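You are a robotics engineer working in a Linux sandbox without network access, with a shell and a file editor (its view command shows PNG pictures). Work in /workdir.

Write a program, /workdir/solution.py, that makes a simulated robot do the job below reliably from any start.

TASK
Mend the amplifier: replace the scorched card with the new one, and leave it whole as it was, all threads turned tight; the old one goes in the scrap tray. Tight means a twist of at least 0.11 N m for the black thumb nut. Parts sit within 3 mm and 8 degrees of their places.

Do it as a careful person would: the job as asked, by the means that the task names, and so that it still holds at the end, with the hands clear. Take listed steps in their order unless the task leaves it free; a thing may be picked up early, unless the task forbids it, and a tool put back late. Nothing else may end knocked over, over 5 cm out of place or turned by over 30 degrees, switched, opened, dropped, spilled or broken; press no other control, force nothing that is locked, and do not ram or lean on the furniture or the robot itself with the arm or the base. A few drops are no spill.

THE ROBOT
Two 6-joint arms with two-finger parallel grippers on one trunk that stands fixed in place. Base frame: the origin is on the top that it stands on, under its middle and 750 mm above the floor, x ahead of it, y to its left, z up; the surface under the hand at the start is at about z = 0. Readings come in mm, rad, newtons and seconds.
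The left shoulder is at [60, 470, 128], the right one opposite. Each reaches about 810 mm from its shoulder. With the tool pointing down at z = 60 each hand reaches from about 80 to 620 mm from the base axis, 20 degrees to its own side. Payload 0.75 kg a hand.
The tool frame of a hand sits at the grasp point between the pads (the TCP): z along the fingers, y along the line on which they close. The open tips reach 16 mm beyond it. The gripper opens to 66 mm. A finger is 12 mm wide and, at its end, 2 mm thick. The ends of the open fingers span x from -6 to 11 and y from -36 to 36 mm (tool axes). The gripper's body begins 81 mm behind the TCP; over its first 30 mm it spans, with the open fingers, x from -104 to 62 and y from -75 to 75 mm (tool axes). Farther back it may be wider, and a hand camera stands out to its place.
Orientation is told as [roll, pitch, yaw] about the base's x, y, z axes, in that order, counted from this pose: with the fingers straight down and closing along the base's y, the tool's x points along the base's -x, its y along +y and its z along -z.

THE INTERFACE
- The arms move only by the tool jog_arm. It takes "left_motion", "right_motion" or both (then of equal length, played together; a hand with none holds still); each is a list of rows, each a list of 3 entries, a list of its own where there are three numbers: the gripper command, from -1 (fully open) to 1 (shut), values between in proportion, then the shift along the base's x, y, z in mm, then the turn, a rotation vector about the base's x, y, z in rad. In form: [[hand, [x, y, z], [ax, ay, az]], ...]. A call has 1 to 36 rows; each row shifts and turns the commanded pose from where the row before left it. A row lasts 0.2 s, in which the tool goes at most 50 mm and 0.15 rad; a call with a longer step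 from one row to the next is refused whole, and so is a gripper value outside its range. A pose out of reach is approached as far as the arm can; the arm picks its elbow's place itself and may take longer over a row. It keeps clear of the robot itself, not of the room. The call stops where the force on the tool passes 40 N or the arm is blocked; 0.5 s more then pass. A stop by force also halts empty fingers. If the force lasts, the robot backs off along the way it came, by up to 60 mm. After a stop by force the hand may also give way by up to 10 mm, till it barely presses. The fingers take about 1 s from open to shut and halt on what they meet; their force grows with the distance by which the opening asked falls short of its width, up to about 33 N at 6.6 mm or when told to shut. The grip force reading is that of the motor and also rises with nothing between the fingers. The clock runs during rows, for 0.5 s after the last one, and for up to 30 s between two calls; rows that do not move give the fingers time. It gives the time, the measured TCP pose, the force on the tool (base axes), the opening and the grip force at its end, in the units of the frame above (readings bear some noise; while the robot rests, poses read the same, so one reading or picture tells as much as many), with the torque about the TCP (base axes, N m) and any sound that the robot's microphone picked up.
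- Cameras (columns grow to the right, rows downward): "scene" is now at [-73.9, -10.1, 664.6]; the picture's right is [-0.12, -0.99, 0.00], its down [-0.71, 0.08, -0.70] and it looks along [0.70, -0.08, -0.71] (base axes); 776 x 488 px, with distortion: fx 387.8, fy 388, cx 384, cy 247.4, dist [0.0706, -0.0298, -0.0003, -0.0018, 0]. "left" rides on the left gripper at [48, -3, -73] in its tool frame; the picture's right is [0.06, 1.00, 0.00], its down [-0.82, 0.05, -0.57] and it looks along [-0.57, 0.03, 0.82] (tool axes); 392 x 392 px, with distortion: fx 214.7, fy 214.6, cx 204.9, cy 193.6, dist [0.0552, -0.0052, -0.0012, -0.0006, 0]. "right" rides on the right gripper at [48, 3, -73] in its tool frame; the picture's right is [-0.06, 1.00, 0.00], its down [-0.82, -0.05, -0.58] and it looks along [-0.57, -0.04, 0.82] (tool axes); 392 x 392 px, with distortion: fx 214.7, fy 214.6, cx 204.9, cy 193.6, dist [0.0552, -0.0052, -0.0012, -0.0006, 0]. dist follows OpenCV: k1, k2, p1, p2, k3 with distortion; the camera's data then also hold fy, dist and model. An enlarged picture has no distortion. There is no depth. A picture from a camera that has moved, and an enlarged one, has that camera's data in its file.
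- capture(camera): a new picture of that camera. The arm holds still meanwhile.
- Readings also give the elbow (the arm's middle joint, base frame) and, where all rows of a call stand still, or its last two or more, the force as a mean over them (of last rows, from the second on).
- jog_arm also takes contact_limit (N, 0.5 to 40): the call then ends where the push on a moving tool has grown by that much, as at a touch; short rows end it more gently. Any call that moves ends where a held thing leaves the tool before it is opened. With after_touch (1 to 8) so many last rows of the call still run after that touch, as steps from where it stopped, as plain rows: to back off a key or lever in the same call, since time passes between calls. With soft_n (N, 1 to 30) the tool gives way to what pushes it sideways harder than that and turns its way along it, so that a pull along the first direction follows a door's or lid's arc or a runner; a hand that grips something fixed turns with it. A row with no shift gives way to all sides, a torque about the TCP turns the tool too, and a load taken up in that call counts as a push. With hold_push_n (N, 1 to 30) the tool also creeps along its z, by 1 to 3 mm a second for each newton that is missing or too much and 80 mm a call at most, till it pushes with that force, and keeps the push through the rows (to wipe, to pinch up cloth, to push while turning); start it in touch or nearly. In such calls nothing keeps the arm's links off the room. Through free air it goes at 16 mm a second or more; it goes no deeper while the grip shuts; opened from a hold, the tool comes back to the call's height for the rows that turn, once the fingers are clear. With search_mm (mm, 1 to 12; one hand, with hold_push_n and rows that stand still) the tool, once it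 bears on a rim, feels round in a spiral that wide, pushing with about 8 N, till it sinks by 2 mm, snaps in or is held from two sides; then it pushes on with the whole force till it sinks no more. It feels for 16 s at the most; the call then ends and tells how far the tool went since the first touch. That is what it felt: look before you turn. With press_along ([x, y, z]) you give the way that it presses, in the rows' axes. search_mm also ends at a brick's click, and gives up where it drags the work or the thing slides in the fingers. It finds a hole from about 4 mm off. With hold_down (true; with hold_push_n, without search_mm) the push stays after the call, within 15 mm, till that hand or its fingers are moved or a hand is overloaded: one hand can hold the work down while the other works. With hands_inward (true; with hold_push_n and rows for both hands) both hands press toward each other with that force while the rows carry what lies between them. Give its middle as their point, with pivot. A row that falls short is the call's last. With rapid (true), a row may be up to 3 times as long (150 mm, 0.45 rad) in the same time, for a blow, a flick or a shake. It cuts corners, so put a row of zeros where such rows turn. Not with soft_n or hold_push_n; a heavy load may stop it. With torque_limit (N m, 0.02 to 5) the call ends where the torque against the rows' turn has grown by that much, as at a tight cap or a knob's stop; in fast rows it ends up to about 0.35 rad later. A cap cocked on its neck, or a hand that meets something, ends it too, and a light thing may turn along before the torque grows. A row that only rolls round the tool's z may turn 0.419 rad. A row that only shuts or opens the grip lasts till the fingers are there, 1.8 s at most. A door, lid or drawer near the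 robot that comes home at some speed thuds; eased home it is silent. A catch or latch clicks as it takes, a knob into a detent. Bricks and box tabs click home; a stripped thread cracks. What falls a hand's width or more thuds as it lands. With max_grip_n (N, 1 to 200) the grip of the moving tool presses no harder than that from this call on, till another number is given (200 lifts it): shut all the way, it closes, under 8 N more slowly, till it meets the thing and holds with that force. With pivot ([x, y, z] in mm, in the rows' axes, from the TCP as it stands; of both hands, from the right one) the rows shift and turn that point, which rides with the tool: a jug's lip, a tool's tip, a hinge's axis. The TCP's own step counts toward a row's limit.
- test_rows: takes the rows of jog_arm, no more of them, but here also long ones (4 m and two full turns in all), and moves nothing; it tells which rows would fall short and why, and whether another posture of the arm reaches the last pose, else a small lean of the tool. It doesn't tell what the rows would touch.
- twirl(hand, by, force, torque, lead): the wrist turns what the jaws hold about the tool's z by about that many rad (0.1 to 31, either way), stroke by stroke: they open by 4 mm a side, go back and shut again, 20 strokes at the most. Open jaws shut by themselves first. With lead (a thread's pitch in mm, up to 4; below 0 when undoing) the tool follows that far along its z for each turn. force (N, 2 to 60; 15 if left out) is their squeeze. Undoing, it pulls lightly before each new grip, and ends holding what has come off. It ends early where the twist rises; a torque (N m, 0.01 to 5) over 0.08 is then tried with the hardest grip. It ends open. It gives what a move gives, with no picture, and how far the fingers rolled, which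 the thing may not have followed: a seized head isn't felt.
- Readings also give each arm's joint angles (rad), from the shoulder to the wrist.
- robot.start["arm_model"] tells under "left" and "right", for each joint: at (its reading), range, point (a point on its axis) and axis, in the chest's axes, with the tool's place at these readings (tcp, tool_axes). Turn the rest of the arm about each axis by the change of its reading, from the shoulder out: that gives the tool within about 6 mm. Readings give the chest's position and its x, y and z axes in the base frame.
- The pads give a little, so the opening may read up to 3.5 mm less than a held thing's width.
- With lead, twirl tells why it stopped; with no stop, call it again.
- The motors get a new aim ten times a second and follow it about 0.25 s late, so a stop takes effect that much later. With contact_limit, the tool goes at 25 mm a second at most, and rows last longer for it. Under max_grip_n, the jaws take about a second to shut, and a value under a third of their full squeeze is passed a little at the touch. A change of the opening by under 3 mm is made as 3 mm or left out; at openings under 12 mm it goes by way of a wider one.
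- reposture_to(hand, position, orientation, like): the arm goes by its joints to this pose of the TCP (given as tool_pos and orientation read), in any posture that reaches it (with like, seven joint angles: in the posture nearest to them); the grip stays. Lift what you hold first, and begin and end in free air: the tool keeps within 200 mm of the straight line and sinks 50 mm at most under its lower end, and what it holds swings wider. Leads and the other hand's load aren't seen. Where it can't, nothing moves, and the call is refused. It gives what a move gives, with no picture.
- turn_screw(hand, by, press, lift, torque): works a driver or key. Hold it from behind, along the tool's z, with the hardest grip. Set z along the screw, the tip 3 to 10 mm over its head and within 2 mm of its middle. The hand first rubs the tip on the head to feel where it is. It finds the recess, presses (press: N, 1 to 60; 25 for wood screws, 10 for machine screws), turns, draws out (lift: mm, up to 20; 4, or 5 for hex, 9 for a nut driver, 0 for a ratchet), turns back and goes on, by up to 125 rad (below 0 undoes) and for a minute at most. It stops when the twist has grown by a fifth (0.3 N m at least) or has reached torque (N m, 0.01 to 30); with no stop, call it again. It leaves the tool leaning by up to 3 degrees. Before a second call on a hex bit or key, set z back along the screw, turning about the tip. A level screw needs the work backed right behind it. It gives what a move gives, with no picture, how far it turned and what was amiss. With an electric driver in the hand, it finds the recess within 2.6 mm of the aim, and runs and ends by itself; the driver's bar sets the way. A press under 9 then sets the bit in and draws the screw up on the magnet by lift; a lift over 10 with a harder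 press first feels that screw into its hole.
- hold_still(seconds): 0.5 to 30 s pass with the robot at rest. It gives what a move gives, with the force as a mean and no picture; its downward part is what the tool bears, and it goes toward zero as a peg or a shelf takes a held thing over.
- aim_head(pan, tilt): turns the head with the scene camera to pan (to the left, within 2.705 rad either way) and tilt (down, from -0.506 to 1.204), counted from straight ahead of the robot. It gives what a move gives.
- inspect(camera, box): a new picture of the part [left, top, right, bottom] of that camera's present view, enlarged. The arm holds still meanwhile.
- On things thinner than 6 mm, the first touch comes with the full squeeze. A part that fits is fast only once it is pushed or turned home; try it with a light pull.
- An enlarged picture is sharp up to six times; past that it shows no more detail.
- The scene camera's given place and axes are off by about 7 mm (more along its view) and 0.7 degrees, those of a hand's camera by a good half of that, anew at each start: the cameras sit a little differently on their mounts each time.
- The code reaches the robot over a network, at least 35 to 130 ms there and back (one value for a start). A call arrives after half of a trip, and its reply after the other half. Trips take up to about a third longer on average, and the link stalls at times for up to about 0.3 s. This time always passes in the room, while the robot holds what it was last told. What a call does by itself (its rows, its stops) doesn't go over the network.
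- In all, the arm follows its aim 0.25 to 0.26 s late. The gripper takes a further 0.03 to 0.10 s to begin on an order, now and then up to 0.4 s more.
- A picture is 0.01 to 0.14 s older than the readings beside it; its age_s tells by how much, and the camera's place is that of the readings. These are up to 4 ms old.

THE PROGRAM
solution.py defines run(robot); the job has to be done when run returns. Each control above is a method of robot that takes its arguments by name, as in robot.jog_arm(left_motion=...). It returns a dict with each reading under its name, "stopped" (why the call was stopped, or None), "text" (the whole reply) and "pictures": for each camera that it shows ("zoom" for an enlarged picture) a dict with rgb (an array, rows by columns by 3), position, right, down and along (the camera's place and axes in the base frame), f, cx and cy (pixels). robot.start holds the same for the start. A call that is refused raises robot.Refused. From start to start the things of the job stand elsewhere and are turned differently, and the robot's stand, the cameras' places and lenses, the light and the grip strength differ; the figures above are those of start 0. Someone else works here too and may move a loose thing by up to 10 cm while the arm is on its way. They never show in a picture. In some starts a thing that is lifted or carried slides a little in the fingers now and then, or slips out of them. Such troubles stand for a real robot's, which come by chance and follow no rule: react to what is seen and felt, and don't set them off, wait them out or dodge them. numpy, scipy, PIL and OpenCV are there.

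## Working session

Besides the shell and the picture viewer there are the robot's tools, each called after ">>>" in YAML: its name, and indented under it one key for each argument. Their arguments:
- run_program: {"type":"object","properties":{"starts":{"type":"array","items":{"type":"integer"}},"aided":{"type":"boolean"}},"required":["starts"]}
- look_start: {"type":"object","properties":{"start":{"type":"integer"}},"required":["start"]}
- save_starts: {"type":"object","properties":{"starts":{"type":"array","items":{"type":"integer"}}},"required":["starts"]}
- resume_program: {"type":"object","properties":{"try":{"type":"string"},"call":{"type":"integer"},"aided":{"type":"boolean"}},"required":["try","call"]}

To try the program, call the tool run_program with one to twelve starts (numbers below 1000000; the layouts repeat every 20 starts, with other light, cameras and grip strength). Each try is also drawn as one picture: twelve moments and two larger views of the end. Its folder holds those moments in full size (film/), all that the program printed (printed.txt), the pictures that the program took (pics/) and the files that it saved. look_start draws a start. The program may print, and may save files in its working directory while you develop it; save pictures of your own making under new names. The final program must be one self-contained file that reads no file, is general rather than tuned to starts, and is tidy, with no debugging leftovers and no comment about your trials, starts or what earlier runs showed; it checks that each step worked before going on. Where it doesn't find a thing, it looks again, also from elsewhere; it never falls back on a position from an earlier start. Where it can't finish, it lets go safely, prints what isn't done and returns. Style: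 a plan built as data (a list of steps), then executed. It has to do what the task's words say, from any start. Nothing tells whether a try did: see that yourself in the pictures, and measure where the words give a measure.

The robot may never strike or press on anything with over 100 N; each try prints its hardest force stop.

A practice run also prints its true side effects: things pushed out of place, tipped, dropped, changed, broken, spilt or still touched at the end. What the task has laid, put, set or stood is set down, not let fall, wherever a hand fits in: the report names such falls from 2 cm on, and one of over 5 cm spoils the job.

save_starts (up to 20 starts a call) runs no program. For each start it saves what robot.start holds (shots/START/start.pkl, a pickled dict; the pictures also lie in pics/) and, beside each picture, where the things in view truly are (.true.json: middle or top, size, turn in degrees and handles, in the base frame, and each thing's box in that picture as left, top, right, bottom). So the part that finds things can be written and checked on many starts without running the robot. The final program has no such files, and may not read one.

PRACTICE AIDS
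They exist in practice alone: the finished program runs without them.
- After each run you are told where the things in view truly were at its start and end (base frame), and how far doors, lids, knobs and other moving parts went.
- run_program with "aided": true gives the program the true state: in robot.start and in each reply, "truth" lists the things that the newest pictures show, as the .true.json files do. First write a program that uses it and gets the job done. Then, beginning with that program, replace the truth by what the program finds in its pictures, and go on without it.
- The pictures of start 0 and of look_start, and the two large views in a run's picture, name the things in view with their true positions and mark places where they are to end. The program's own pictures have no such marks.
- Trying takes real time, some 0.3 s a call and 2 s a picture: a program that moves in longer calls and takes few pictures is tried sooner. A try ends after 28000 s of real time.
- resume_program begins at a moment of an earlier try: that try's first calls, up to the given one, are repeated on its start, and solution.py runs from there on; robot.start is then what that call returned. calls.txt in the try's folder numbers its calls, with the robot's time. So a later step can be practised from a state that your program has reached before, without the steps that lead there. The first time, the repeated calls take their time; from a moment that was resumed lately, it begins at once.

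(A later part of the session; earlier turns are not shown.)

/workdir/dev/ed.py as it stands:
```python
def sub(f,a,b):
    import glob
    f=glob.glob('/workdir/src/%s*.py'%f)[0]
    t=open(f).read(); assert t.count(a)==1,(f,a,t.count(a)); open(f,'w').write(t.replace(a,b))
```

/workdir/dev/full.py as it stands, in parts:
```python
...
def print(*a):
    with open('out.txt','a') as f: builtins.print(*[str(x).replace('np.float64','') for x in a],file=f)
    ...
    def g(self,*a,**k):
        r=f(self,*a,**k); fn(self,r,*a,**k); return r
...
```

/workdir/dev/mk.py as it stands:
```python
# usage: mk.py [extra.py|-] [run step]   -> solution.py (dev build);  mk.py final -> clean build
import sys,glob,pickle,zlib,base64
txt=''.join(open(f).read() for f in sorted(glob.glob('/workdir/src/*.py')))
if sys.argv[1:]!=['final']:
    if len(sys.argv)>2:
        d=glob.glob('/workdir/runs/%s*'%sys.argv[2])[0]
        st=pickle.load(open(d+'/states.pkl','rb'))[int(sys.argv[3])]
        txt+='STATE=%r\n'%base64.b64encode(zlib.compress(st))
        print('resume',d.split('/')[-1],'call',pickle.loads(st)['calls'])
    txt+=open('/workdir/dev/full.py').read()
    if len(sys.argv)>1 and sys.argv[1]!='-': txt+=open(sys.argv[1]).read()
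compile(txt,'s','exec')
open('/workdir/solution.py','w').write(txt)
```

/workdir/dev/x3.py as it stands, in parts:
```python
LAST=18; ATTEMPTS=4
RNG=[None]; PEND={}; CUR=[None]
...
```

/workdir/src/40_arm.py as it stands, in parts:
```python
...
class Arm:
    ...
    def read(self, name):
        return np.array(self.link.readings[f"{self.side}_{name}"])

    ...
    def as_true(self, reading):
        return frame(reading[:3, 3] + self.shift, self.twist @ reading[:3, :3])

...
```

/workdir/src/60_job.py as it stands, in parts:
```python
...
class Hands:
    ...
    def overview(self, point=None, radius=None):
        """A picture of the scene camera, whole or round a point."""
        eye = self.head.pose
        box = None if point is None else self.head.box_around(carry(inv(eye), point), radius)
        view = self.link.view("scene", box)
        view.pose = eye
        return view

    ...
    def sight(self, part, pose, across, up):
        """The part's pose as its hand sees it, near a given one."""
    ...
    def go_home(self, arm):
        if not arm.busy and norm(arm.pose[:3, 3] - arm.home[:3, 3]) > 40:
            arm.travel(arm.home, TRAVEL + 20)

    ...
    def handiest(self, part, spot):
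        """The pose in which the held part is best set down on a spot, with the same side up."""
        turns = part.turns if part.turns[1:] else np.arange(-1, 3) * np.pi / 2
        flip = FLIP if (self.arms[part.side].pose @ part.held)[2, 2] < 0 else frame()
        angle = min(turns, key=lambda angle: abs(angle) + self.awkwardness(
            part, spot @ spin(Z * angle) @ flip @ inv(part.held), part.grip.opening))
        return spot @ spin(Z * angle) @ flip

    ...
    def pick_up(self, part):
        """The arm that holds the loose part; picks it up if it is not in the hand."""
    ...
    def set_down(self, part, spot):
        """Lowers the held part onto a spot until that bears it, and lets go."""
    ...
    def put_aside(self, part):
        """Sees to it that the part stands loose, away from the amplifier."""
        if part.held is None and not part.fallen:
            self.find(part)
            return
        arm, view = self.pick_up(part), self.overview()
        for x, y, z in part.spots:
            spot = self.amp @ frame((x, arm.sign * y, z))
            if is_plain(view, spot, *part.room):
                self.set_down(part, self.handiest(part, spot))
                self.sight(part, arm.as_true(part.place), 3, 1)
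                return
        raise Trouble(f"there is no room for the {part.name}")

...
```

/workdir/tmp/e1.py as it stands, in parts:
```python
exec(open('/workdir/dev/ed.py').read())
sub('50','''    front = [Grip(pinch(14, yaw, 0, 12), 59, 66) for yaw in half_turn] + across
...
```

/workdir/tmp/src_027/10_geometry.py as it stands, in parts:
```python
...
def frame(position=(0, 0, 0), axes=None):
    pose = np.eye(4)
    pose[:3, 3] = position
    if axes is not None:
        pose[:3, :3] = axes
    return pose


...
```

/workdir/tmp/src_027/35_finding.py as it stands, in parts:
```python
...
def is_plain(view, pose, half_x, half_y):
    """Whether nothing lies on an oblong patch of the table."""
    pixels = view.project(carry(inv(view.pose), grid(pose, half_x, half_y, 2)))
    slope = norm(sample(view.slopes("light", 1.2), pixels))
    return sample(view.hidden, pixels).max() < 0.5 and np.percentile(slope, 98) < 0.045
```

```bash
cd /workdir && tail -n 42 runs/028_start55/out.txt | sed 's/  */ /g' | cut -c1-170; echo; tail -n 25 runs/028_start41/out.txt | sed 's/  */ /g' | cut -c1-170; grep -n -B8 -A3 "new card isn't seen" runs/028_start46/out.txt | sed 's/  */ /g' | cut -c1-170
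```

```text
137 move to z 152.8 r [189.1 -6.6 152.8] q6 -1.21 gap 16.8 F [ 1.1 2.7 -0.4] est [192.3 21.3 124.7] true [188. -2. 137.] y180 t45
140 relocate 254 0.46 [-8.2 -0. 0.2 0. -0.3 0. ]
140 relocate 507 0.92 [ 7.8 0. 0.1 0. -0.1 -0. ]
TAKEN held [-9.7 -0.4 38.5] [ 0.2 -0.3 -0.1] [([230.0, -456.0, 170.0], 0.0, 18)]
== 6 drop | call 142 t 332 real 897
144 SOUND thud
146 move to z 214.8 l [230.9 449.9 215.8] q6 -0.15 gap 65.7 F [-3.9 2.7 -5.3]
147 move to z 215.8 l [231. 449.6 215. ] q6 -0.15 gap 65.7 F [-3.4 0.6 -4. ]
150 move to z 190.9 r [ 238.7 -399.7 190.6] q6 0.13 gap 35.7 F [-4.5 2.1 -3.4]
151 move to z 190.6 r [ 238.9 -399.7 190.7] q6 0.13 gap 35.7 F [ 0. 0. -1.4]
154 relocate 254 0.46 [-8.2 -0. 0.1 -0. -0.3 -0. ]
154 relocate 508 0.92 [ 7.8 0.1 0. -0. -0.1 0. ]
LANDED [([230.0, -384.0, 24.0], -7.0, 0)]
== 7 take | call 156 t 347 real 919
159 recognise striped 0/0.00 0/0.00 0/0.00 0/0.00 0/0.00 [] [] near [ 234. -377.2 4. ] 12
159 REFUSED jog_arm row 1 steps farther than a row can; nothing moved
Trouble while trying to take: row 1 steps farther than a row can; nothing moved
161 move to z 204.5 l [226.1 320.3 207. ] q6 -3.06 gap 51.9 F [-1.1 -0.2 -6. ]
162 move to z 207.0 l [226.5 318.5 207.4] q6 -3.06 gap 51.9 F [-3.4 1.1 -2.3]
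166 move to z 216.2 r [ 230.9 -449.5 215.8] q6 0.05 gap 35.7 F [-3.6 0.2 -5. ]
167 move to z 215.8 r [ 231. -449.5 215.9] q6 0.05 gap 35.7 F [ 0.8 -3.4 -0.8]
169 relocate 253 0.46 [-8.3 -0. 0.2 0. -0.4 0. ]
169 relocate 509 0.92 [ 7.8 0. 0. 0. -0.1 -0. ]
171 recognise striped 0/0.00 0/0.00 0/0.00 0/0.00 0/0.00 [] [] near [ 234. -377.2 4. ] 12
171 REFUSED jog_arm row 1 steps farther than a row can; nothing moved
Trouble while trying to take: row 1 steps farther than a row can; nothing moved
173 move to z 204.7 l [227.1 316. 197. ] q6 -3.06 gap 51.9 F [-0.1 -0.4 -5.8]
174 move to z 197.0 l [231.8 312.2 189.5] q6 -3.04 gap 51.9 F [-0.6 -1.6 4.5]
178 move to z 216.1 r [ 232. -449.4 216.3] q6 0.05 gap 35.7 F [-3.4 0.1 -4.5]
179 move to z 216.3 r [ 232.1 -449.4 216.3] q6 0.05 gap 35.7 F [-0.3 -1.3 -1. ]
181 relocate 252 0.46 [-8.2 -0. 0.1 -0. -0.3 -0. ]
181 relocate 507 0.92 [ 7.8 0. 0.1 0. -0.1 0. ]
183 recognise striped 0/0.00 0/0.00 0/0.00 0/0.00 0/0.00 [] [] near [ 234. -377.2 4. ] 12
183 REFUSED jog_arm row 1 steps farther than a row can; nothing moved
Trouble while trying to take: row 1 steps farther than a row can; nothing moved
GAVE UP
185 move to z 204.3 l [230.8 318.4 209.6] q6 -3.06 gap 51.9 F [-1.2 -1.3 -5.9]
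186 move to z 209.6 l [232.4 316.8 210.1] q6 -3.05 gap 51.9 F [-2.7 2.6 -3.8]
190 move to z 215.7 r [ 232.6 -449.5 215.1] q6 0.05 gap 35.7 F [-4.1 -2.3 -4.2]
191 move to z 215.1 r [ 233.1 -449.5 215.2] q6 0.05 gap 35.7 F [ 1.6 -0.2 1. ]
193 relocate 254 0.46 [-8.2 -0. 0.2 -0. -0.3 -0. ]
193 relocate 508 0.92 [ 7.9 0.1 0. 0. -0.1 0. ]

174 move to z 213.4 l [229.6 448.9 213.2] q6 -0.13 gap 36.0 F [-2.1 0.8 -4.5]
175 move to z 213.2 l [229.4 448.9 213.3] q6 -0.14 gap 36.0 F [ 0.4 -1.9 0.2]
178 move to z 217.0 r [ 229. -447.3 216.8] q6 0.10 gap 35.6 F [-1.1 1.4 -5.8]
179 move to z 216.8 r [ 228.8 -447.2 217.3] q6 0.10 gap 35.6 F [-1.2 -2. -3.4]
181 relocate 502 0.91 [-0. -0. -0.1 0. -0.1 -0. ]
181 relocate 503 0.91 [-0.1 -0. -0.1 0. -0.1 -0. ]
184 recognise striped 195/0.72 195/0.72 117/0.50 35/0.24 35/0.19 [(array([235.3, 468.6, 25.7]), 43)] [168] near [227.5 448.6 4. ] 12
186 recognise striped 194/0.72 194/0.72 194/0.72 193/0.72 57/0.18 [(array([233.9, 469.2, 24.5]), 64)] [168] near [227.2 465.3 7.6] 12
188 recognise striped 234/0.74 234/0.74 234/0.73 141/0.50 45/0.17 [(array([233.5, 469.2, 24. ]), 34)] [171] near [233.9 469.2 24.5] 12
191 pick_up:lying card 120 0.50 [-2.7 -0.1 -0.6 0.3 -5. -0.5]
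191 pick_up:lying card 80 0.29 [ 0.9 0.2 -0.6 -0.7 -0.3 -0.4]
191 pick_up:lying card 100 0.46 [-1.9 -0. 0.4 0.5 -0.7 0.5]
191 pick_up:lying card 41 0.17 [ 1.8 -5.3 -2.2 -5. -1.2 0.7]
193 pick_up:lying card 91 0.43 [1.1 0.1 0.3 0.8 4.2 0.1]
193 pick_up:lying card 71 0.28 [-1. -0.1 0.4 -0.7 -3.5 -0.1]
193 pick_up:lying card 63 0.30 [-0.9 -0.1 -1.6 2.7 -0.2 0.1]
193 pick_up:lying card 31 0.14 [ 4. -0.6 0.9 -1.4 0.9 5.6]
Trouble while trying to take: the lying card isn't seen where it should be
GAVE UP
195 move to z 71.7 l [233.1 462.4 69.7] q6 -2.70 gap 39.2 F [-0.4 1.3 -5.8]
196 move to z 150.0 l [232.6 463.9 147.3] q6 -2.63 gap 39.2 F [ 0.2 0.5 -5.6]
200 move to z 215.7 r [ 227.9 -447.4 214.7] q6 0.11 gap 35.6 F [-1.9 -0.8 -4.9]
201 move to z 214.7 r [ 228.1 -447. 214.9] q6 0.11 gap 35.6 F [ 4.2 -1.7 2.4]
203 relocate 254 0.46 [-8.4 -0.1 0.3 -0. -0.3 0. ]
203 relocate 503 0.91 [ 8. 0.1 -0. 0. -0.1 -0. ]
137-174 gauge:lying card 76 0.39 [ 0. -0.1 -0.4 0.5 1.1 -0.1]
138-174 gauge:lying card 110 0.58 [-0. -0. -0. 0.5 0.3 -0.1]
139-174 gauge:lying card 72 0.37 [ 1.4 0.1 -1.9 1.4 -1.5 -0.1]
140-177 hand_over:new card 140 0.78 [ 1.3 4.9 0.4 -1.1 0.3 -0.9]
141-179 hand_over:new card 125 0.68 [-0.3 -0.5 -0.5 0. 0.3 0. ]
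142-182 settle 1.6 r [202.4 -5.6 154.3] q6 -1.38 gap 43.8 F [-0.8 -2.9 2. ]
143-183 grip r [202.6 -5.4 154.8] q6 -1.39 gap 16.8 F [ 1.6 2.9 -0.8] est [204.9 22.6 127.7] true [194. 15. 140.] y180 t47
144-186 gauge:new card 75 0.47 [ 0.4 0. -1.1 -0.3 0.2 0.1]
145:Trouble while trying to take: the new card isn't seen where it should be
146-188 move to z 225.9 l [200.1 86.2 225.4] q6 0.80 gap 65.7 F [ 0.2 -3.6 -4.1]
147-189 move to z 225.4 l [199.6 86.5 225.5] q6 0.80 gap 65.7 F [-1.6 0.9 -2.1]
148-192 move to z 154.8 r [202.6 -5.9 154.6] q6 -1.38 gap 16.8 F [-0.6 1.9 -1.6] est [204.9 22.1 127.5] true [194. 14. 140.] y180 t47
```

```bash
cd /workdir && cat > tmp/e2.py <<'E'
exec(open('/workdir/dev/ed.py').read())
sub('60','''        arm, view = self.pick_up(part), self.overview()
        for x, y, z in part.spots:
            spot = self.amp @ frame((x, arm.sign * y, z))
            if is_plain(view, spot, *part.room):
                self.set_down(part, self.handiest(part, spot))
                self.sight(part, arm.as_true(part.place), 3, 1)
                return
''','''        arm = self.pick_up(part)
        for _ in range(2):
            view = self.overview()
            for x, y, z in part.spots:
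                spot = self.amp @ frame((x, arm.sign * y, z))
                if is_plain(view, spot, *part.room):
                    self.set_down(part, self.handiest(part, spot))
                    self.sight(part, arm.as_true(part.place), 3, 1)
                    return
            self.go_home(arm)
''')
E
python3 tmp/e2.py && sed -e 's/^LAST=18; ATTEMPTS=4/LAST=99; ATTEMPTS=5/' dev/x3.py | python3 -c "
import sys,re
t=sys.stdin.read()
a=t.index('        PEND[10 if'); b=t.index(\"        print('PEND'\")
t=t[:a]+'''        if g.random()<.7: PEND[13]=('scorched card',2,0)
        PEND[15]=('lying card',8,0) if g.random()<.5 else ('new card',5,0)
'''+t[b:]
open('dev/x4.py','w').write(t)" && python3 dev/mk.py dev/x4.py
```

```text
(no output)
```

>>> run_program:
  starts: [46,49,52,41,43,58,59,47,50,53]
  aided: true

```text
start 46: the program ran to its end; ended at 1181 s after 575 calls; force stops 0; side effects: none; picture: runs/029_start46/film.png
truly, at the start (base frame, mm): amplifier lid middle [340.0, 20.0, 76.0], turned -90.0 degrees; new card middle [295.0, 247.0, 14.0], turned 7.0 degrees; black thumb nut middle [289.0, 101.0, 73.0], turned -90.0 degrees; black thumb nut middle [391.0, 101.0, 73.0], turned -90.0 degrees; black thumb nut middle [289.0, -61.0, 73.0], turned -90.0 degrees; black thumb nut middle [391.0, -61.0, 73.0], turned -90.0 degrees; scrap top [390.0, -250.0, 9.0], turned -90.0 degrees; bench amplifier middle [335.0, 20.0, 40.0], turned -90.0 degrees; repair tray middle [330.0, 20.0, 7.0], turned -90.0 degrees; scrap tray middle [390.0, -250.0, 16.0], turned -90.0 degrees; amplifier leaflet middle [602.0, -153.0, 133.0], turned -88.0 degrees; team t-shirt middle [602.0, 262.0, 44.0], its own corners (two of the hem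, then the upper outer ends) [[509.0, 255.0, 3.0], [612.0, 281.0, 2.0], [521.0, 138.0, 12.0], [534.0, 322.0, 1.0]], the middle of its top edge [711.0, 231.0, 4.0], 12% lying open
truly, at the end (base frame, mm): amplifier lid middle [338.0, 23.0, 75.0], turned -91.0 degrees; black thumb nut middle [287.0, 104.0, 73.0], turned 5.0 degrees; black thumb nut middle [389.0, 102.0, 73.0], turned 37.0 degrees; black thumb nut middle [285.0, -58.0, 73.0], turned 35.0 degrees; black thumb nut middle [387.0, -60.0, 73.0], turned 18.0 degrees; scorched card middle [391.0, -248.0, 28.0], turned -90.0 degrees; scrap top [390.0, -249.0, 9.0], turned -90.0 degrees; scrap tray middle [390.0, -249.0, 16.0], turned -90.0 degrees

start 49: the program ran to its end; ended at 1235 s after 578 calls; force stops 0; side effects: none; picture: runs/029_start49/film.png
truly, at the start (base frame, mm): amplifier lid middle [340.0, -30.0, 76.0], turned -90.0 degrees; new card middle [342.0, 197.0, 14.0], turned -153.0 degrees; black thumb nut middle [289.0, 51.0, 73.0], turned -90.0 degrees; black thumb nut middle [391.0, 51.0, 73.0], turned -90.0 degrees; black thumb nut middle [289.0, -111.0, 73.0], turned -90.0 degrees; black thumb nut middle [391.0, -111.0, 73.0], turned -90.0 degrees; scrap top [390.0, -300.0, 9.0], turned -90.0 degrees; bench amplifier middle [334.0, -30.0, 40.0], turned -90.0 degrees; repair tray middle [330.0, -30.0, 7.0], turned -90.0 degrees; scrap tray middle [390.0, -300.0, 16.0], turned -90.0 degrees; amplifier leaflet middle [616.0, -171.0, 133.0], turned -90.0 degrees; team t-shirt middle [602.0, 212.0, 44.0], its own corners (two of the hem, then the upper outer ends) [[509.0, 205.0, 3.0], [612.0, 231.0, 2.0], [521.0, 88.0, 12.0], [534.0, 272.0, 1.0]],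 the middle of its top edge [711.0, 181.0, 4.0], 12% lying open
truly, at the end (base frame, mm): amplifier lid middle [339.0, -31.0, 76.0], turned -90.0 degrees; black thumb nut middle [288.0, 51.0, 73.0], turned 33.0 degrees; black thumb nut middle [390.0, 51.0, 73.0], turned 0.0 degrees; black thumb nut middle [287.0, -111.0, 73.0], turned 27.0 degrees; black thumb nut middle [389.0, -111.0, 73.0], turned 20.0 degrees; scorched card middle [392.0, -299.0, 28.0], turned -90.0 degrees; scrap top [390.0, -300.0, 9.0], turned -90.0 degrees; scrap tray middle [390.0, -300.0, 16.0], turned -90.0 degrees

start 52: the program ran to its end; ended at 1235 s after 594 calls; force stops 1, the hardest at 40 N; side effects: none; picture: runs/029_start52/film.png
truly, at the start (base frame, mm): amplifier lid middle [340.0, 20.0, 76.0], turned -90.0 degrees; new card middle [398.0, 153.0, 14.0], turned 157.0 degrees; black thumb nut middle [289.0, 101.0, 73.0], turned -90.0 degrees; black thumb nut middle [391.0, 101.0, 73.0], turned -90.0 degrees; black thumb nut middle [289.0, -61.0, 73.0], turned -90.0 degrees; black thumb nut middle [391.0, -61.0, 73.0], turned -90.0 degrees; scrap top [390.0, -250.0, 9.0], turned -90.0 degrees; bench amplifier middle [335.0, 20.0, 40.0], turned -90.0 degrees; repair tray middle [330.0, 20.0, 7.0], turned -90.0 degrees; scrap tray middle [390.0, -250.0, 16.0], turned -90.0 degrees; amplifier leaflet middle [590.0, -245.0, 133.0], turned -88.0 degrees; team t-shirt middle [602.0, 262.0, 44.0], its own corners (two of the hem, then the upper outer ends) [[509.0, 255.0, 3.0], [612.0, 281.0, 2.0], [521.0, 138.0, 12.0], [534.0, 322.0, 1.0]], the middle of its top edge [711.0, 231.0, 4.0], 12% lying open
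truly, at the end (base frame, mm): amplifier lid middle [335.0, 22.0, 76.0], turned -91.0 degrees; black thumb nut middle [285.0, 103.0, 73.0], turned -73.0 degrees; black thumb nut middle [387.0, 102.0, 73.0], turned 19.0 degrees; black thumb nut middle [283.0, -59.0, 73.0], turned 7.0 degrees; black thumb nut middle [385.0, -60.0, 73.0], turned 23.0 degrees; scorched card middle [390.0, -259.0, 28.0], turned -92.0 degrees; scrap top [390.0, -250.0, 9.0], turned -90.0 degrees; scrap tray middle [390.0, -250.0, 16.0], turned -90.0 degrees; amplifier leaflet middle [590.0, -245.0, 133.0], turned -88.0 degrees

start 41: the program ran to its end; ended at 1305 s after 381 calls; force stops 0; side effects: none; picture: runs/029_start41/film.png
truly, at the start (base frame, mm): amplifier lid middle [340.0, 70.0, 76.0], turned -90.0 degrees; new card middle [322.0, 261.0, 14.0], turned 135.0 degrees; black thumb nut middle [289.0, 151.0, 73.0], turned -90.0 degrees; black thumb nut middle [391.0, 151.0, 73.0], turned -90.0 degrees; black thumb nut middle [289.0, -11.0, 73.0], turned -90.0 degrees; black thumb nut middle [391.0, -11.0, 73.0], turned -90.0 degrees; scrap top [390.0, -200.0, 9.0], turned -90.0 degrees; bench amplifier middle [335.0, 70.0, 40.0], turned -90.0 degrees; scrap tray middle [390.0, -200.0, 16.0], turned -90.0 degrees; repair tray middle [330.0, 70.0, 7.0], turned -90.0 degrees; amplifier leaflet middle [604.0, -194.0, 133.0], turned -90.0 degrees; team t-shirt middle [602.0, 312.0, 44.0], its own corners (two of the hem, then the upper outer ends) [[509.0, 305.0, 3.0], [612.0, 331.0, 2.0], [521.0, 188.0, 12.0], [534.0, 372.0, 1.0]], the middle of its top edge [711.0, 281.0, 4.0], 12% lying open
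truly, at the end (base frame, mm): yellow retainer bar middle [278.0, -118.0, 11.0], turned -89.0 degrees; amplifier lid middle [102.0, 244.0, 13.0], turned -90.0 degrees; new card middle [299.0, 95.0, 31.0], turned 93.0 degrees; black thumb nut middle [223.0, 99.0, 12.0], turned -36.0 degrees; black thumb nut middle [225.0, 160.0, 12.0], turned -35.0 degrees; black thumb nut middle [222.0, 42.0, 12.0], turned -143.0 degrees; black thumb nut middle [223.0, -16.0, 12.0], turned -163.0 degrees; scorched card middle [391.0, -195.0, 28.0], turned -90.0 degrees; scrap top [390.0, -200.0, 9.0], turned -90.0 degrees; scrap tray middle [390.0, -200.0, 16.0], turned -90.0 degrees; team t-shirt middle [602.0, 312.0, 44.0], its own corners (two of the hem, then the upper outer ends) [[509.0, 305.0, 3.0], [612.0, 331.0, 2.0], [521.0, 188.0, 12.0], [534.0, 372.0, 1.0]], the middle of its top edge [711.0, 281.0, 4.0], 12% lying open; bench amplifier middle [334.0, 70.0, 40.0], turned -89.0 degrees; repair tray middle [330.0, 70.0, 7.0], turned -90.0 degrees
GAVE UP at plug in the new card

start 43: the program ran to its end; ended at 1231 s after 490 calls; force stops 0; side effects: none; picture: runs/029_start43/film.png
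truly, at the start (base frame, mm): amplifier lid middle [340.0, 20.0, 76.0], turned -90.0 degrees; new card middle [430.0, 255.0, 14.0], turned 4.0 degrees; black thumb nut middle [289.0, 101.0, 73.0], turned -90.0 degrees; black thumb nut middle [391.0, 101.0, 73.0], turned -90.0 degrees; black thumb nut middle [289.0, -61.0, 73.0], turned -90.0 degrees; black thumb nut middle [391.0, -61.0, 73.0], turned -90.0 degrees; scrap top [390.0, -250.0, 9.0], turned -90.0 degrees; bench amplifier middle [335.0, 20.0, 40.0], turned -90.0 degrees; scrap tray middle [390.0, -250.0, 16.0], turned -90.0 degrees; repair tray middle [330.0, 20.0, 7.0], turned -90.0 degrees; amplifier leaflet middle [605.0, -137.0, 133.0], turned -86.0 degrees; team t-shirt middle [602.0, 262.0, 44.0], its own corners (two of the hem, then the upper outer ends) [[509.0, 255.0, 3.0], [612.0, 281.0, 2.0], [521.0, 138.0, 12.0], [534.0, 322.0, 1.0]], the middle of its top edge [711.0, 231.0, 4.0], 12% lying open
truly, at the end (base frame, mm): yellow retainer bar middle [280.0, -173.0, 11.0], turned -90.0 degrees; amplifier lid middle [100.0, 184.0, 13.0], turned -92.0 degrees; new card middle [474.0, 271.0, 18.0], turned 43.0 degrees; black thumb nut middle [227.0, 48.0, 12.0], turned -25.0 degrees; black thumb nut middle [223.0, 107.0, 12.0], turned -36.0 degrees; black thumb nut middle [223.0, -10.0, 12.0], turned -171.0 degrees; black thumb nut middle [222.0, -72.0, 12.0], turned -161.0 degrees; scorched card middle [285.0, 335.0, 14.0], turned 89.0 degrees; scrap top [390.0, -250.0, 9.0], turned -90.0 degrees; scrap tray middle [390.0, -250.0, 16.0], turned -90.0 degrees; team t-shirt middle [602.0, 262.0, 44.0], its own corners (two of the hem, then the upper outer ends) [[509.0, 255.0, 3.0],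 [612.0, 281.0, 2.0], [521.0, 138.0, 12.0], [534.0, 322.0, 1.0]], the middle of its top edge [711.0, 231.0, 4.0], 12% lying open
skipped 14
GAVE UP at plug in the new card

start 58: the program ran to its end; ended at 1347 s after 651 calls; force stops 0; side effects: none; picture: runs/029_start58/film.png
truly, at the start (base frame, mm): amplifier lid middle [340.0, 20.0, 76.0], turned -90.0 degrees; new card middle [362.0, 238.0, 14.0], turned 152.0 degrees; black thumb nut middle [289.0, 101.0, 73.0], turned -90.0 degrees; black thumb nut middle [391.0, 101.0, 73.0], turned -90.0 degrees; black thumb nut middle [289.0, -61.0, 73.0], turned -90.0 degrees; black thumb nut middle [391.0, -61.0, 73.0], turned -90.0 degrees; scrap top [390.0, -250.0, 9.0], turned -90.0 degrees; bench amplifier middle [335.0, 20.0, 40.0], turned -90.0 degrees; scrap tray middle [390.0, -250.0, 16.0], turned -90.0 degrees; repair tray middle [330.0, 20.0, 7.0], turned -90.0 degrees; amplifier leaflet middle [590.0, -122.0, 133.0], turned -92.0 degrees; team t-shirt middle [602.0, 262.0, 44.0], its own corners (two of the hem, then the upper outer ends) [[509.0, 255.0, 3.0], [612.0, 281.0, 2.0], [521.0, 138.0, 12.0], [534.0, 322.0, 1.0]], the middle of its top edge [711.0, 231.0, 4.0], 12% lying open
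truly, at the end (base frame, mm): yellow retainer bar middle [347.0, -9.0, 57.0], turned -87.0 degrees; amplifier lid middle [345.0, 19.0, 76.0], turned -87.0 degrees; new card middle [346.0, -10.0, 31.0], turned -87.0 degrees; black thumb nut middle [227.0, 51.0, 14.0], turned -17.0 degrees; black thumb nut middle [204.0, 130.0, 15.0], turned 143.0 degrees; black thumb nut middle [231.0, -17.0, 12.0], turned -153.0 degrees; black thumb nut middle [224.0, -69.0, 12.0], turned -128.0 degrees; scorched card middle [389.0, -7.0, 21.0], turned -87.0 degrees; scrap top [390.0, -250.0, 9.0], turned -90.0 degrees; scrap tray middle [390.0, -250.0, 16.0], turned -90.0 degrees; team t-shirt middle [602.0, 262.0, 44.0], its own corners (two of the hem, then the upper outer ends) [[509.0, 255.0, 3.0], [612.0, 281.0, 2.0], [521.0, 138.0, 12.0], [534.0, 322.0, 1.0]], the middle of its top edge [711.0, 231.0, 4.0], 12% lying open
skipped 14
GAVE UP at start the front left nut

start 59: the program ran to its end; ended at 1169 s after 548 calls; force stops 0; side effects: none; picture: runs/029_start59/film.png
truly, at the start (base frame, mm): amplifier lid middle [340.0, 20.0, 76.0], turned -90.0 degrees; new card middle [265.0, 188.0, 14.0], turned 169.0 degrees; black thumb nut middle [289.0, 101.0, 73.0], turned -90.0 degrees; black thumb nut middle [391.0, 101.0, 73.0], turned -90.0 degrees; black thumb nut middle [289.0, -61.0, 73.0], turned -90.0 degrees; black thumb nut middle [391.0, -61.0, 73.0], turned -90.0 degrees; scrap top [390.0, -250.0, 9.0], turned -90.0 degrees; bench amplifier middle [335.0, 20.0, 40.0], turned -90.0 degrees; scrap tray middle [390.0, -250.0, 16.0], turned -90.0 degrees; repair tray middle [330.0, 20.0, 7.0], turned -90.0 degrees; amplifier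 leaflet middle [600.0, -103.0, 133.0], turned -93.0 degrees; team t-shirt middle [602.0, 262.0, 44.0], its own corners (two of the hem, then the upper outer ends) [[509.0, 255.0, 3.0], [612.0, 281.0, 2.0], [521.0, 138.0, 12.0], [534.0, 322.0, 1.0]], the middle of its top edge [711.0, 231.0, 4.0], 12% lying open
truly, at the end (base frame, mm): amplifier lid middle [339.0, 19.0, 76.0], turned -91.0 degrees; black thumb nut middle [289.0, 102.0, 73.0], turned 29.0 degrees; black thumb nut middle [391.0, 100.0, 73.0], turned 37.0 degrees; black thumb nut middle [286.0, -60.0, 73.0], turned 3.0 degrees; black thumb nut middle [388.0, -62.0, 73.0], turned 26.0 degrees; scorched card middle [392.0, -248.0, 28.0], turned -90.0 degrees; scrap top [390.0, -250.0, 9.0], turned -90.0 degrees; scrap tray middle [390.0, -250.0, 16.0], turned -90.0 degrees; team t-shirt middle [602.0, 262.0, 44.0], its own corners (two of the hem, then the upper outer ends) [[509.0, 255.0, 3.0], [612.0, 281.0, 2.0], [521.0, 138.0, 12.0], [534.0, 322.0, 1.0]], the middle of its top edge [711.0, 231.0, 4.0], 12% lying open

start 47: the program ran to its end; ended at 1845 s after 491 calls; force stops 0; side effects: none; picture: runs/029_start47/film.png
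truly, at the start (base frame, mm): amplifier lid middle [340.0, 20.0, 76.0], turned -90.0 degrees; new card middle [316.0, 237.0, 14.0], turned 73.0 degrees; black thumb nut middle [289.0, 101.0, 73.0], turned -90.0 degrees; black thumb nut middle [391.0, 101.0, 73.0], turned -90.0 degrees; black thumb nut middle [289.0, -61.0, 73.0], turned -90.0 degrees; black thumb nut middle [391.0, -61.0, 73.0], turned -90.0 degrees; scrap top [390.0, -250.0, 9.0], turned -90.0 degrees; bench amplifier middle [335.0, 20.0, 40.0], turned -90.0 degrees; repair tray middle [330.0, 20.0, 7.0], turned -90.0 degrees; scrap tray middle [390.0, -250.0, 16.0], turned -90.0 degrees; amplifier leaflet middle [599.0, -198.0, 133.0], turned -94.0 degrees; team t-shirt middle [602.0, 262.0, 44.0], its own corners (two of the hem, then the upper outer ends) [[509.0, 255.0, 3.0], [612.0, 281.0, 2.0], [521.0, 138.0, 12.0], [534.0, 322.0, 1.0]], the middle of its top edge [711.0, 231.0, 4.0], 12% lying open
truly, at the end (base frame, mm): yellow retainer bar middle [277.0, -169.0, 11.0], turned -90.0 degrees; amplifier lid middle [92.0, 190.0, 13.0], turned -89.0 degrees; new card middle [237.0, 17.0, 24.0], turned -54.0 degrees; black thumb nut middle [228.0, 51.0, 12.0], turned -16.0 degrees; black thumb nut middle [221.0, 109.0, 12.0], turned -29.0 degrees; black thumb nut middle [207.0, -39.0, 12.0], turned 83.0 degrees; black thumb nut middle [226.0, -71.0, 12.0], turned -131.0 degrees; scorched card middle [390.0, -245.0, 18.0], turned -89.0 degrees; scrap top [390.0, -250.0, 9.0], turned -90.0 degrees; scrap tray middle [390.0, -250.0, 16.0], turned -90.0 degrees; team t-shirt middle [602.0, 262.0, 44.0], its own corners (two of the hem, then the upper outer ends) [[509.0, 255.0, 3.0],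 [612.0, 281.0, 2.0], [521.0, 138.0, 12.0], [534.0, 322.0, 1.0]], the middle of its top edge [711.0, 231.0, 4.0], 12% lying open; bench amplifier middle [334.0, 20.0, 40.0], turned -90.0 degrees
GAVE UP at plug in the new card

start 50: the program ran to its end; ended at 1186 s after 578 calls; force stops 0; side effects: none; picture: runs/029_start50/film.png
truly, at the start (base frame, mm): amplifier lid middle [340.0, 20.0, 76.0], turned -90.0 degrees; new card middle [334.0, 240.0, 14.0], turned 132.0 degrees; black thumb nut middle [289.0, 101.0, 73.0], turned -90.0 degrees; black thumb nut middle [391.0, 101.0, 73.0], turned -90.0 degrees; black thumb nut middle [289.0, -61.0, 73.0], turned -90.0 degrees; black thumb nut middle [391.0, -61.0, 73.0], turned -90.0 degrees; scrap top [390.0, -250.0, 9.0], turned -90.0 degrees; bench amplifier middle [335.0, 20.0, 40.0], turned -90.0 degrees; repair tray middle [330.0, 20.0, 7.0], turned -90.0 degrees; scrap tray middle [390.0, -250.0, 16.0], turned -90.0 degrees; amplifier leaflet middle [602.0, -225.0, 133.0], turned -88.0 degrees; team t-shirt middle [602.0, 262.0, 44.0], its own corners (two of the hem, then the upper outer ends) [[509.0, 255.0, 3.0], [612.0, 281.0, 2.0], [521.0, 138.0, 12.0], [534.0, 322.0, 1.0]], the middle of its top edge [711.0, 231.0, 4.0], 12% lying open
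truly, at the end (base frame, mm): yellow retainer bar middle [338.0, -7.0, 57.0], turned -90.0 degrees; amplifier lid middle [337.0, 21.0, 76.0], turned -90.0 degrees; new card middle [338.0, -8.0, 31.0], turned -89.0 degrees; black thumb nut middle [257.0, 327.0, 16.0], turned 2.0 degrees; black thumb nut middle [224.0, 111.0, 12.0], turned -40.0 degrees; black thumb nut middle [224.0, -10.0, 12.0], turned -160.0 degrees; black thumb nut middle [226.0, -67.0, 12.0], turned -133.0 degrees; scorched card middle [306.0, -3.0, 21.0], turned -88.0 degrees; scrap top [390.0, -250.0, 9.0], turned -90.0 degrees; scrap tray middle [390.0, -250.0, 16.0], turned -90.0 degrees; amplifier leaflet middle [602.0, -225.0, 133.0], turned -88.0 degrees; team t-shirt middle [602.0, 262.0, 44.0], its own corners (two of the hem, then the upper outer ends) [[509.0, 255.0, 3.0], [612.0, 281.0, 2.0], [521.0, 138.0, 12.0], [534.0, 322.0, 1.0]], the middle of its top edge [711.0, 231.0, 4.0], 12% lying open
skipped 14
GAVE UP at start the front left nut

start 53: the program ran to its end; ended at 1627 s after 730 calls; force stops 1, the hardest at 78 N; side effects: none; picture: runs/029_start53/film.png
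truly, at the start (base frame, mm): amplifier lid middle [340.0, 20.0, 76.0], turned -90.0 degrees; new card middle [291.0, 188.0, 14.0], turned -36.0 degrees; black thumb nut middle [289.0, 101.0, 73.0], turned -90.0 degrees; black thumb nut middle [391.0, 101.0, 73.0], turned -90.0 degrees; black thumb nut middle [289.0, -61.0, 73.0], turned -90.0 degrees; black thumb nut middle [391.0, -61.0, 73.0], turned -90.0 degrees; scrap top [390.0, -250.0, 9.0], turned -90.0 degrees; bench amplifier middle [335.0, 20.0, 40.0], turned -90.0 degrees; repair tray middle [330.0, 20.0, 7.0], turned -90.0 degrees; scrap tray middle [390.0, -250.0, 16.0], turned -90.0 degrees; amplifier leaflet middle [594.0, -220.0, 133.0], turned -93.0 degrees; team t-shirt middle [602.0, 262.0, 44.0], its own corners (two of the hem, then the upper outer ends) [[509.0, 255.0, 3.0], [612.0, 281.0, 2.0], [521.0, 138.0, 12.0], [534.0, 322.0, 1.0]], the middle of its top edge [711.0, 231.0, 4.0], 12% lying open
truly, at the end (base frame, mm): amplifier lid middle [340.0, 4.0, 75.0], turned -88.0 degrees; black thumb nut middle [286.0, 84.0, 73.0], turned 29.0 degrees; black thumb nut middle [387.0, 88.0, 73.0], turned 10.0 degrees; black thumb nut middle [292.0, -78.0, 73.0], turned -150.0 degrees; black thumb nut middle [394.0, -74.0, 73.0], turned 19.0 degrees; scorched card middle [393.0, -248.0, 18.0], turned -90.0 degrees; scrap top [390.0, -250.0, 9.0], turned -90.0 degrees; scrap tray middle [390.0, -250.0, 16.0], turned -90.0 degrees; amplifier leaflet middle [594.0, -220.0, 133.0], turned -93.0 degrees; team t-shirt middle [602.0, 262.0, 44.0], its own corners (two of the hem, then the upper outer ends) [[509.0, 255.0, 3.0], [612.0, 281.0, 2.0], [521.0, 138.0, 12.0], [534.0, 322.0, 1.0]],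 the middle of its top edge [711.0, 231.0, 4.0], 12% lying open
```

```bash
cd /workdir; for s in 46 49 52 41 43 58 59 47 50 53; do echo "--- $s"; grep "PEND\|DROP\|LANDED\|Trouble\|STOPPED.*\(force\|left the\)\|SKIP\|GAVE" runs/029_start$s/out.txt | sed 's/  */ /g; s/\[ /[/g; s/ \]/]/g; s/Trouble while trying to/T:/' | cut -c1-135; done
```

```text
--- 46
PEND {13: ('scorched card', 2, 0), 15: ('lying card', 8, 0)}
171 DROP scorched card row 2 of 4
LANDED [341. -8. 38.] y-92 t6
T: pull out the scorched card: forced drop
233 DROP lying card row 9 of 12
LANDED [213. 82. 14.] y5 t90
T: plug in the new card: forced drop
--- 49
PEND {13: ('scorched card', 2, 0), 15: ('lying card', 8, 0)}
170 DROP scorched card row 2 of 4
LANDED [342. -59. 37.] y-91 t6
T: pull out the scorched card: forced drop
231 DROP lying card row 12 of 18
LANDED [305. 103. 14.] y-96 t90
T: plug in the new card: forced drop
--- 52
PEND {13: ('scorched card', 2, 0), 15: ('lying card', 8, 0)}
170 DROP scorched card row 2 of 4
LANDED [340. -12. 39.] y-90 t14
T: pull out the scorched card: forced drop
233 DROP lying card row 16 of 19
LANDED [207. 47. 19.] y170 t63
T: plug in the new card: forced drop
527 STOPPED stopped in row 2 (right hand): the force on the tool passed its limit 
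T: start the rear right nut: stopped in row 2 (right hand): the force on the tool passed its limit at 40 N (the readings are from after
--- 41
PEND {13: ('scorched card', 2, 0), 15: ('new card', 5, 0)}
166 DROP scorched card row 1 of 3
LANDED [341. 47. 36.] y-90 t10
T: pull out the scorched card: forced drop
238 DROP new card row 11 of 14
LANDED [299. 95. 31.] y93 t180
T: plug in the new card: forced drop
T: plug in the new card: the new card isn't in the hand
T: plug in the new card: the lying card is nowhere to be seen
T: plug in the new card: the lying card is nowhere to be seen
T: plug in the new card: the lying card isn't seen where it should be
GAVE UP
--- 43
PEND {13: ('scorched card', 2, 0), 15: ('lying card', 8, 0)}
177 DROP scorched card row 1 of 4
LANDED [377. 4. 21.] y-90 t90
T: pull out the scorched card: forced drop
T: pull out the scorched card: the scorched card isn't in the hand
T: put the scorched card in the scrap tray: the fallen card isn't seen where it should be
T: put the scorched card in the scrap tray: the fallen card isn't in the hand
T: put the scorched card in the scrap tray: the fallen card isn't in the hand
T: put the scorched card in the scrap tray: the fallen card isn't in the hand
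T: put the scorched card in the scrap tray: the fallen card isn't in the hand
SKIPPED 14
337 DROP lying card row 4 of 13
LANDED [474. 271. 18.] y43 t105
T: plug in the new card: forced drop
T: plug in the new card: the lying card is nowhere to be seen
T: plug in the new card: the lying card isn't seen where it should be
T: plug in the new card: the new card isn't seen where it should be
T: plug in the new card: the new card isn't seen where it should be
GAVE UP
--- 58
PEND {13: ('scorched card', 2, 0), 15: ('new card', 5, 0)}
176 DROP scorched card row 1 of 3
LANDED [376. -6. 21.] y-78 t90
T: pull out the scorched card: forced drop
T: pull out the scorched card: the scorched card isn't in the hand
T: put the scorched card in the scrap tray: the fallen card isn't in the hand
T: put the scorched card in the scrap tray: the fallen card isn't in the hand
T: put the scorched card in the scrap tray: the fallen card isn't seen where it should be
T: put the scorched card in the scrap tray: the fallen card isn't seen where it should be
T: put the scorched card in the scrap tray: the fallen card isn't in the hand
SKIPPED 14
369 DROP new card row 6 of 13
LANDED [209. 9. 14.] y-118 t90
T: plug in the new card: forced drop
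T: plug in the new card: the lying card isn't seen where it should be
424 STOPPED stopped in row 14 (left hand): the held thing left the tool; the comma
T: plug in the new card: stopped in row 14 (left hand): the held thing left the tool; the commanded pose is now the measured one
T: put the retainer bar on: the bar isn't seen where it should be
T: start the front left nut: the front left nut isn't seen where it should be
T: start the front left nut: the front left nut isn't seen where it should be
T: start the front left nut: the front left nut isn't seen where it should be
T: start the front left nut: the front left nut isn't seen where it should be
T: start the front left nut: the front left nut isn't seen where it should be
GAVE UP
--- 59
PEND {15: ('lying card', 8, 0)}
204 DROP lying card row 9 of 20
LANDED [258. 207. 14.] y57 t90
T: plug in the new card: forced drop
372 STOPPED stopped in row 25 (left hand): the held thing left the tool; the comma
--- 47
PEND {13: ('scorched card', 2, 0), 15: ('new card', 5, 0)}
176 DROP scorched card row 2 of 4
LANDED [323. -2. 23.] y-91 t96
T: pull out the scorched card: forced drop
T: pull out the scorched card: the scorched card isn't in the hand
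T: put the scorched card in the scrap tray: the fallen card isn't seen where it should be
292 DROP new card row 2 of 14
LANDED [237. 17. 24.] y-54 t180
T: plug in the new card: forced drop
T: plug in the new card: the lying card is nowhere to be seen
T: plug in the new card: the lying card is nowhere to be seen
T: plug in the new card: the lying card is nowhere to be seen
T: plug in the new card: the lying card is nowhere to be seen
GAVE UP
--- 50
PEND {13: ('scorched card', 2, 0), 15: ('lying card', 8, 0)}
174 DROP scorched card row 2 of 4
LANDED [318. -9. 23.] y-88 t95
T: pull out the scorched card: forced drop
T: pull out the scorched card: the scorched card isn't in the hand
T: put the scorched card in the scrap tray: row 1 steps farther than a row can; nothing moved
T: put the scorched card in the scrap tray: the fallen card isn't in the hand
T: put the scorched card in the scrap tray: the fallen card isn't in the hand
T: put the scorched card in the scrap tray: the fallen card isn't in the hand
T: put the scorched card in the scrap tray: the fallen card isn't in the hand
SKIPPED 14
346 DROP lying card row 20 of 22
LANDED [214. 30. 16.] y-16 t82
T: plug in the new card: forced drop
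T: start the front left nut: the front left nut isn't seen where it should be
T: start the front left nut: the front left nut isn't seen where it should be
T: start the front left nut: the front left nut isn't seen where it should be
T: start the front left nut: the front left nut isn't seen where it should be
T: start the front left nut: the front left nut isn't seen where it should be
GAVE UP
--- 53
PEND {13: ('scorched card', 2, 0), 15: ('new card', 5, 0)}
169 DROP scorched card row 1 of 3
LANDED [339. 2. 39.] y-102 t19
T: pull out the scorched card: forced drop
T: pull out the scorched card: the scorched card isn't in the hand
T: put the scorched card in the scrap tray: the fallen card isn't seen where it should be
T: put the scorched card in the scrap tray: the fallen card isn't seen where it should be
313 DROP new card row 7 of 13
LANDED [222. -10. 18.] y-162 t88
T: plug in the new card: forced drop
T: plug in the new card: the new card isn't seen where it should be
533 STOPPED stopped in row 24 (left hand): the force on the tool passed its limit 
T: tighten the front left nut: the front left nut isn't in the hand
```

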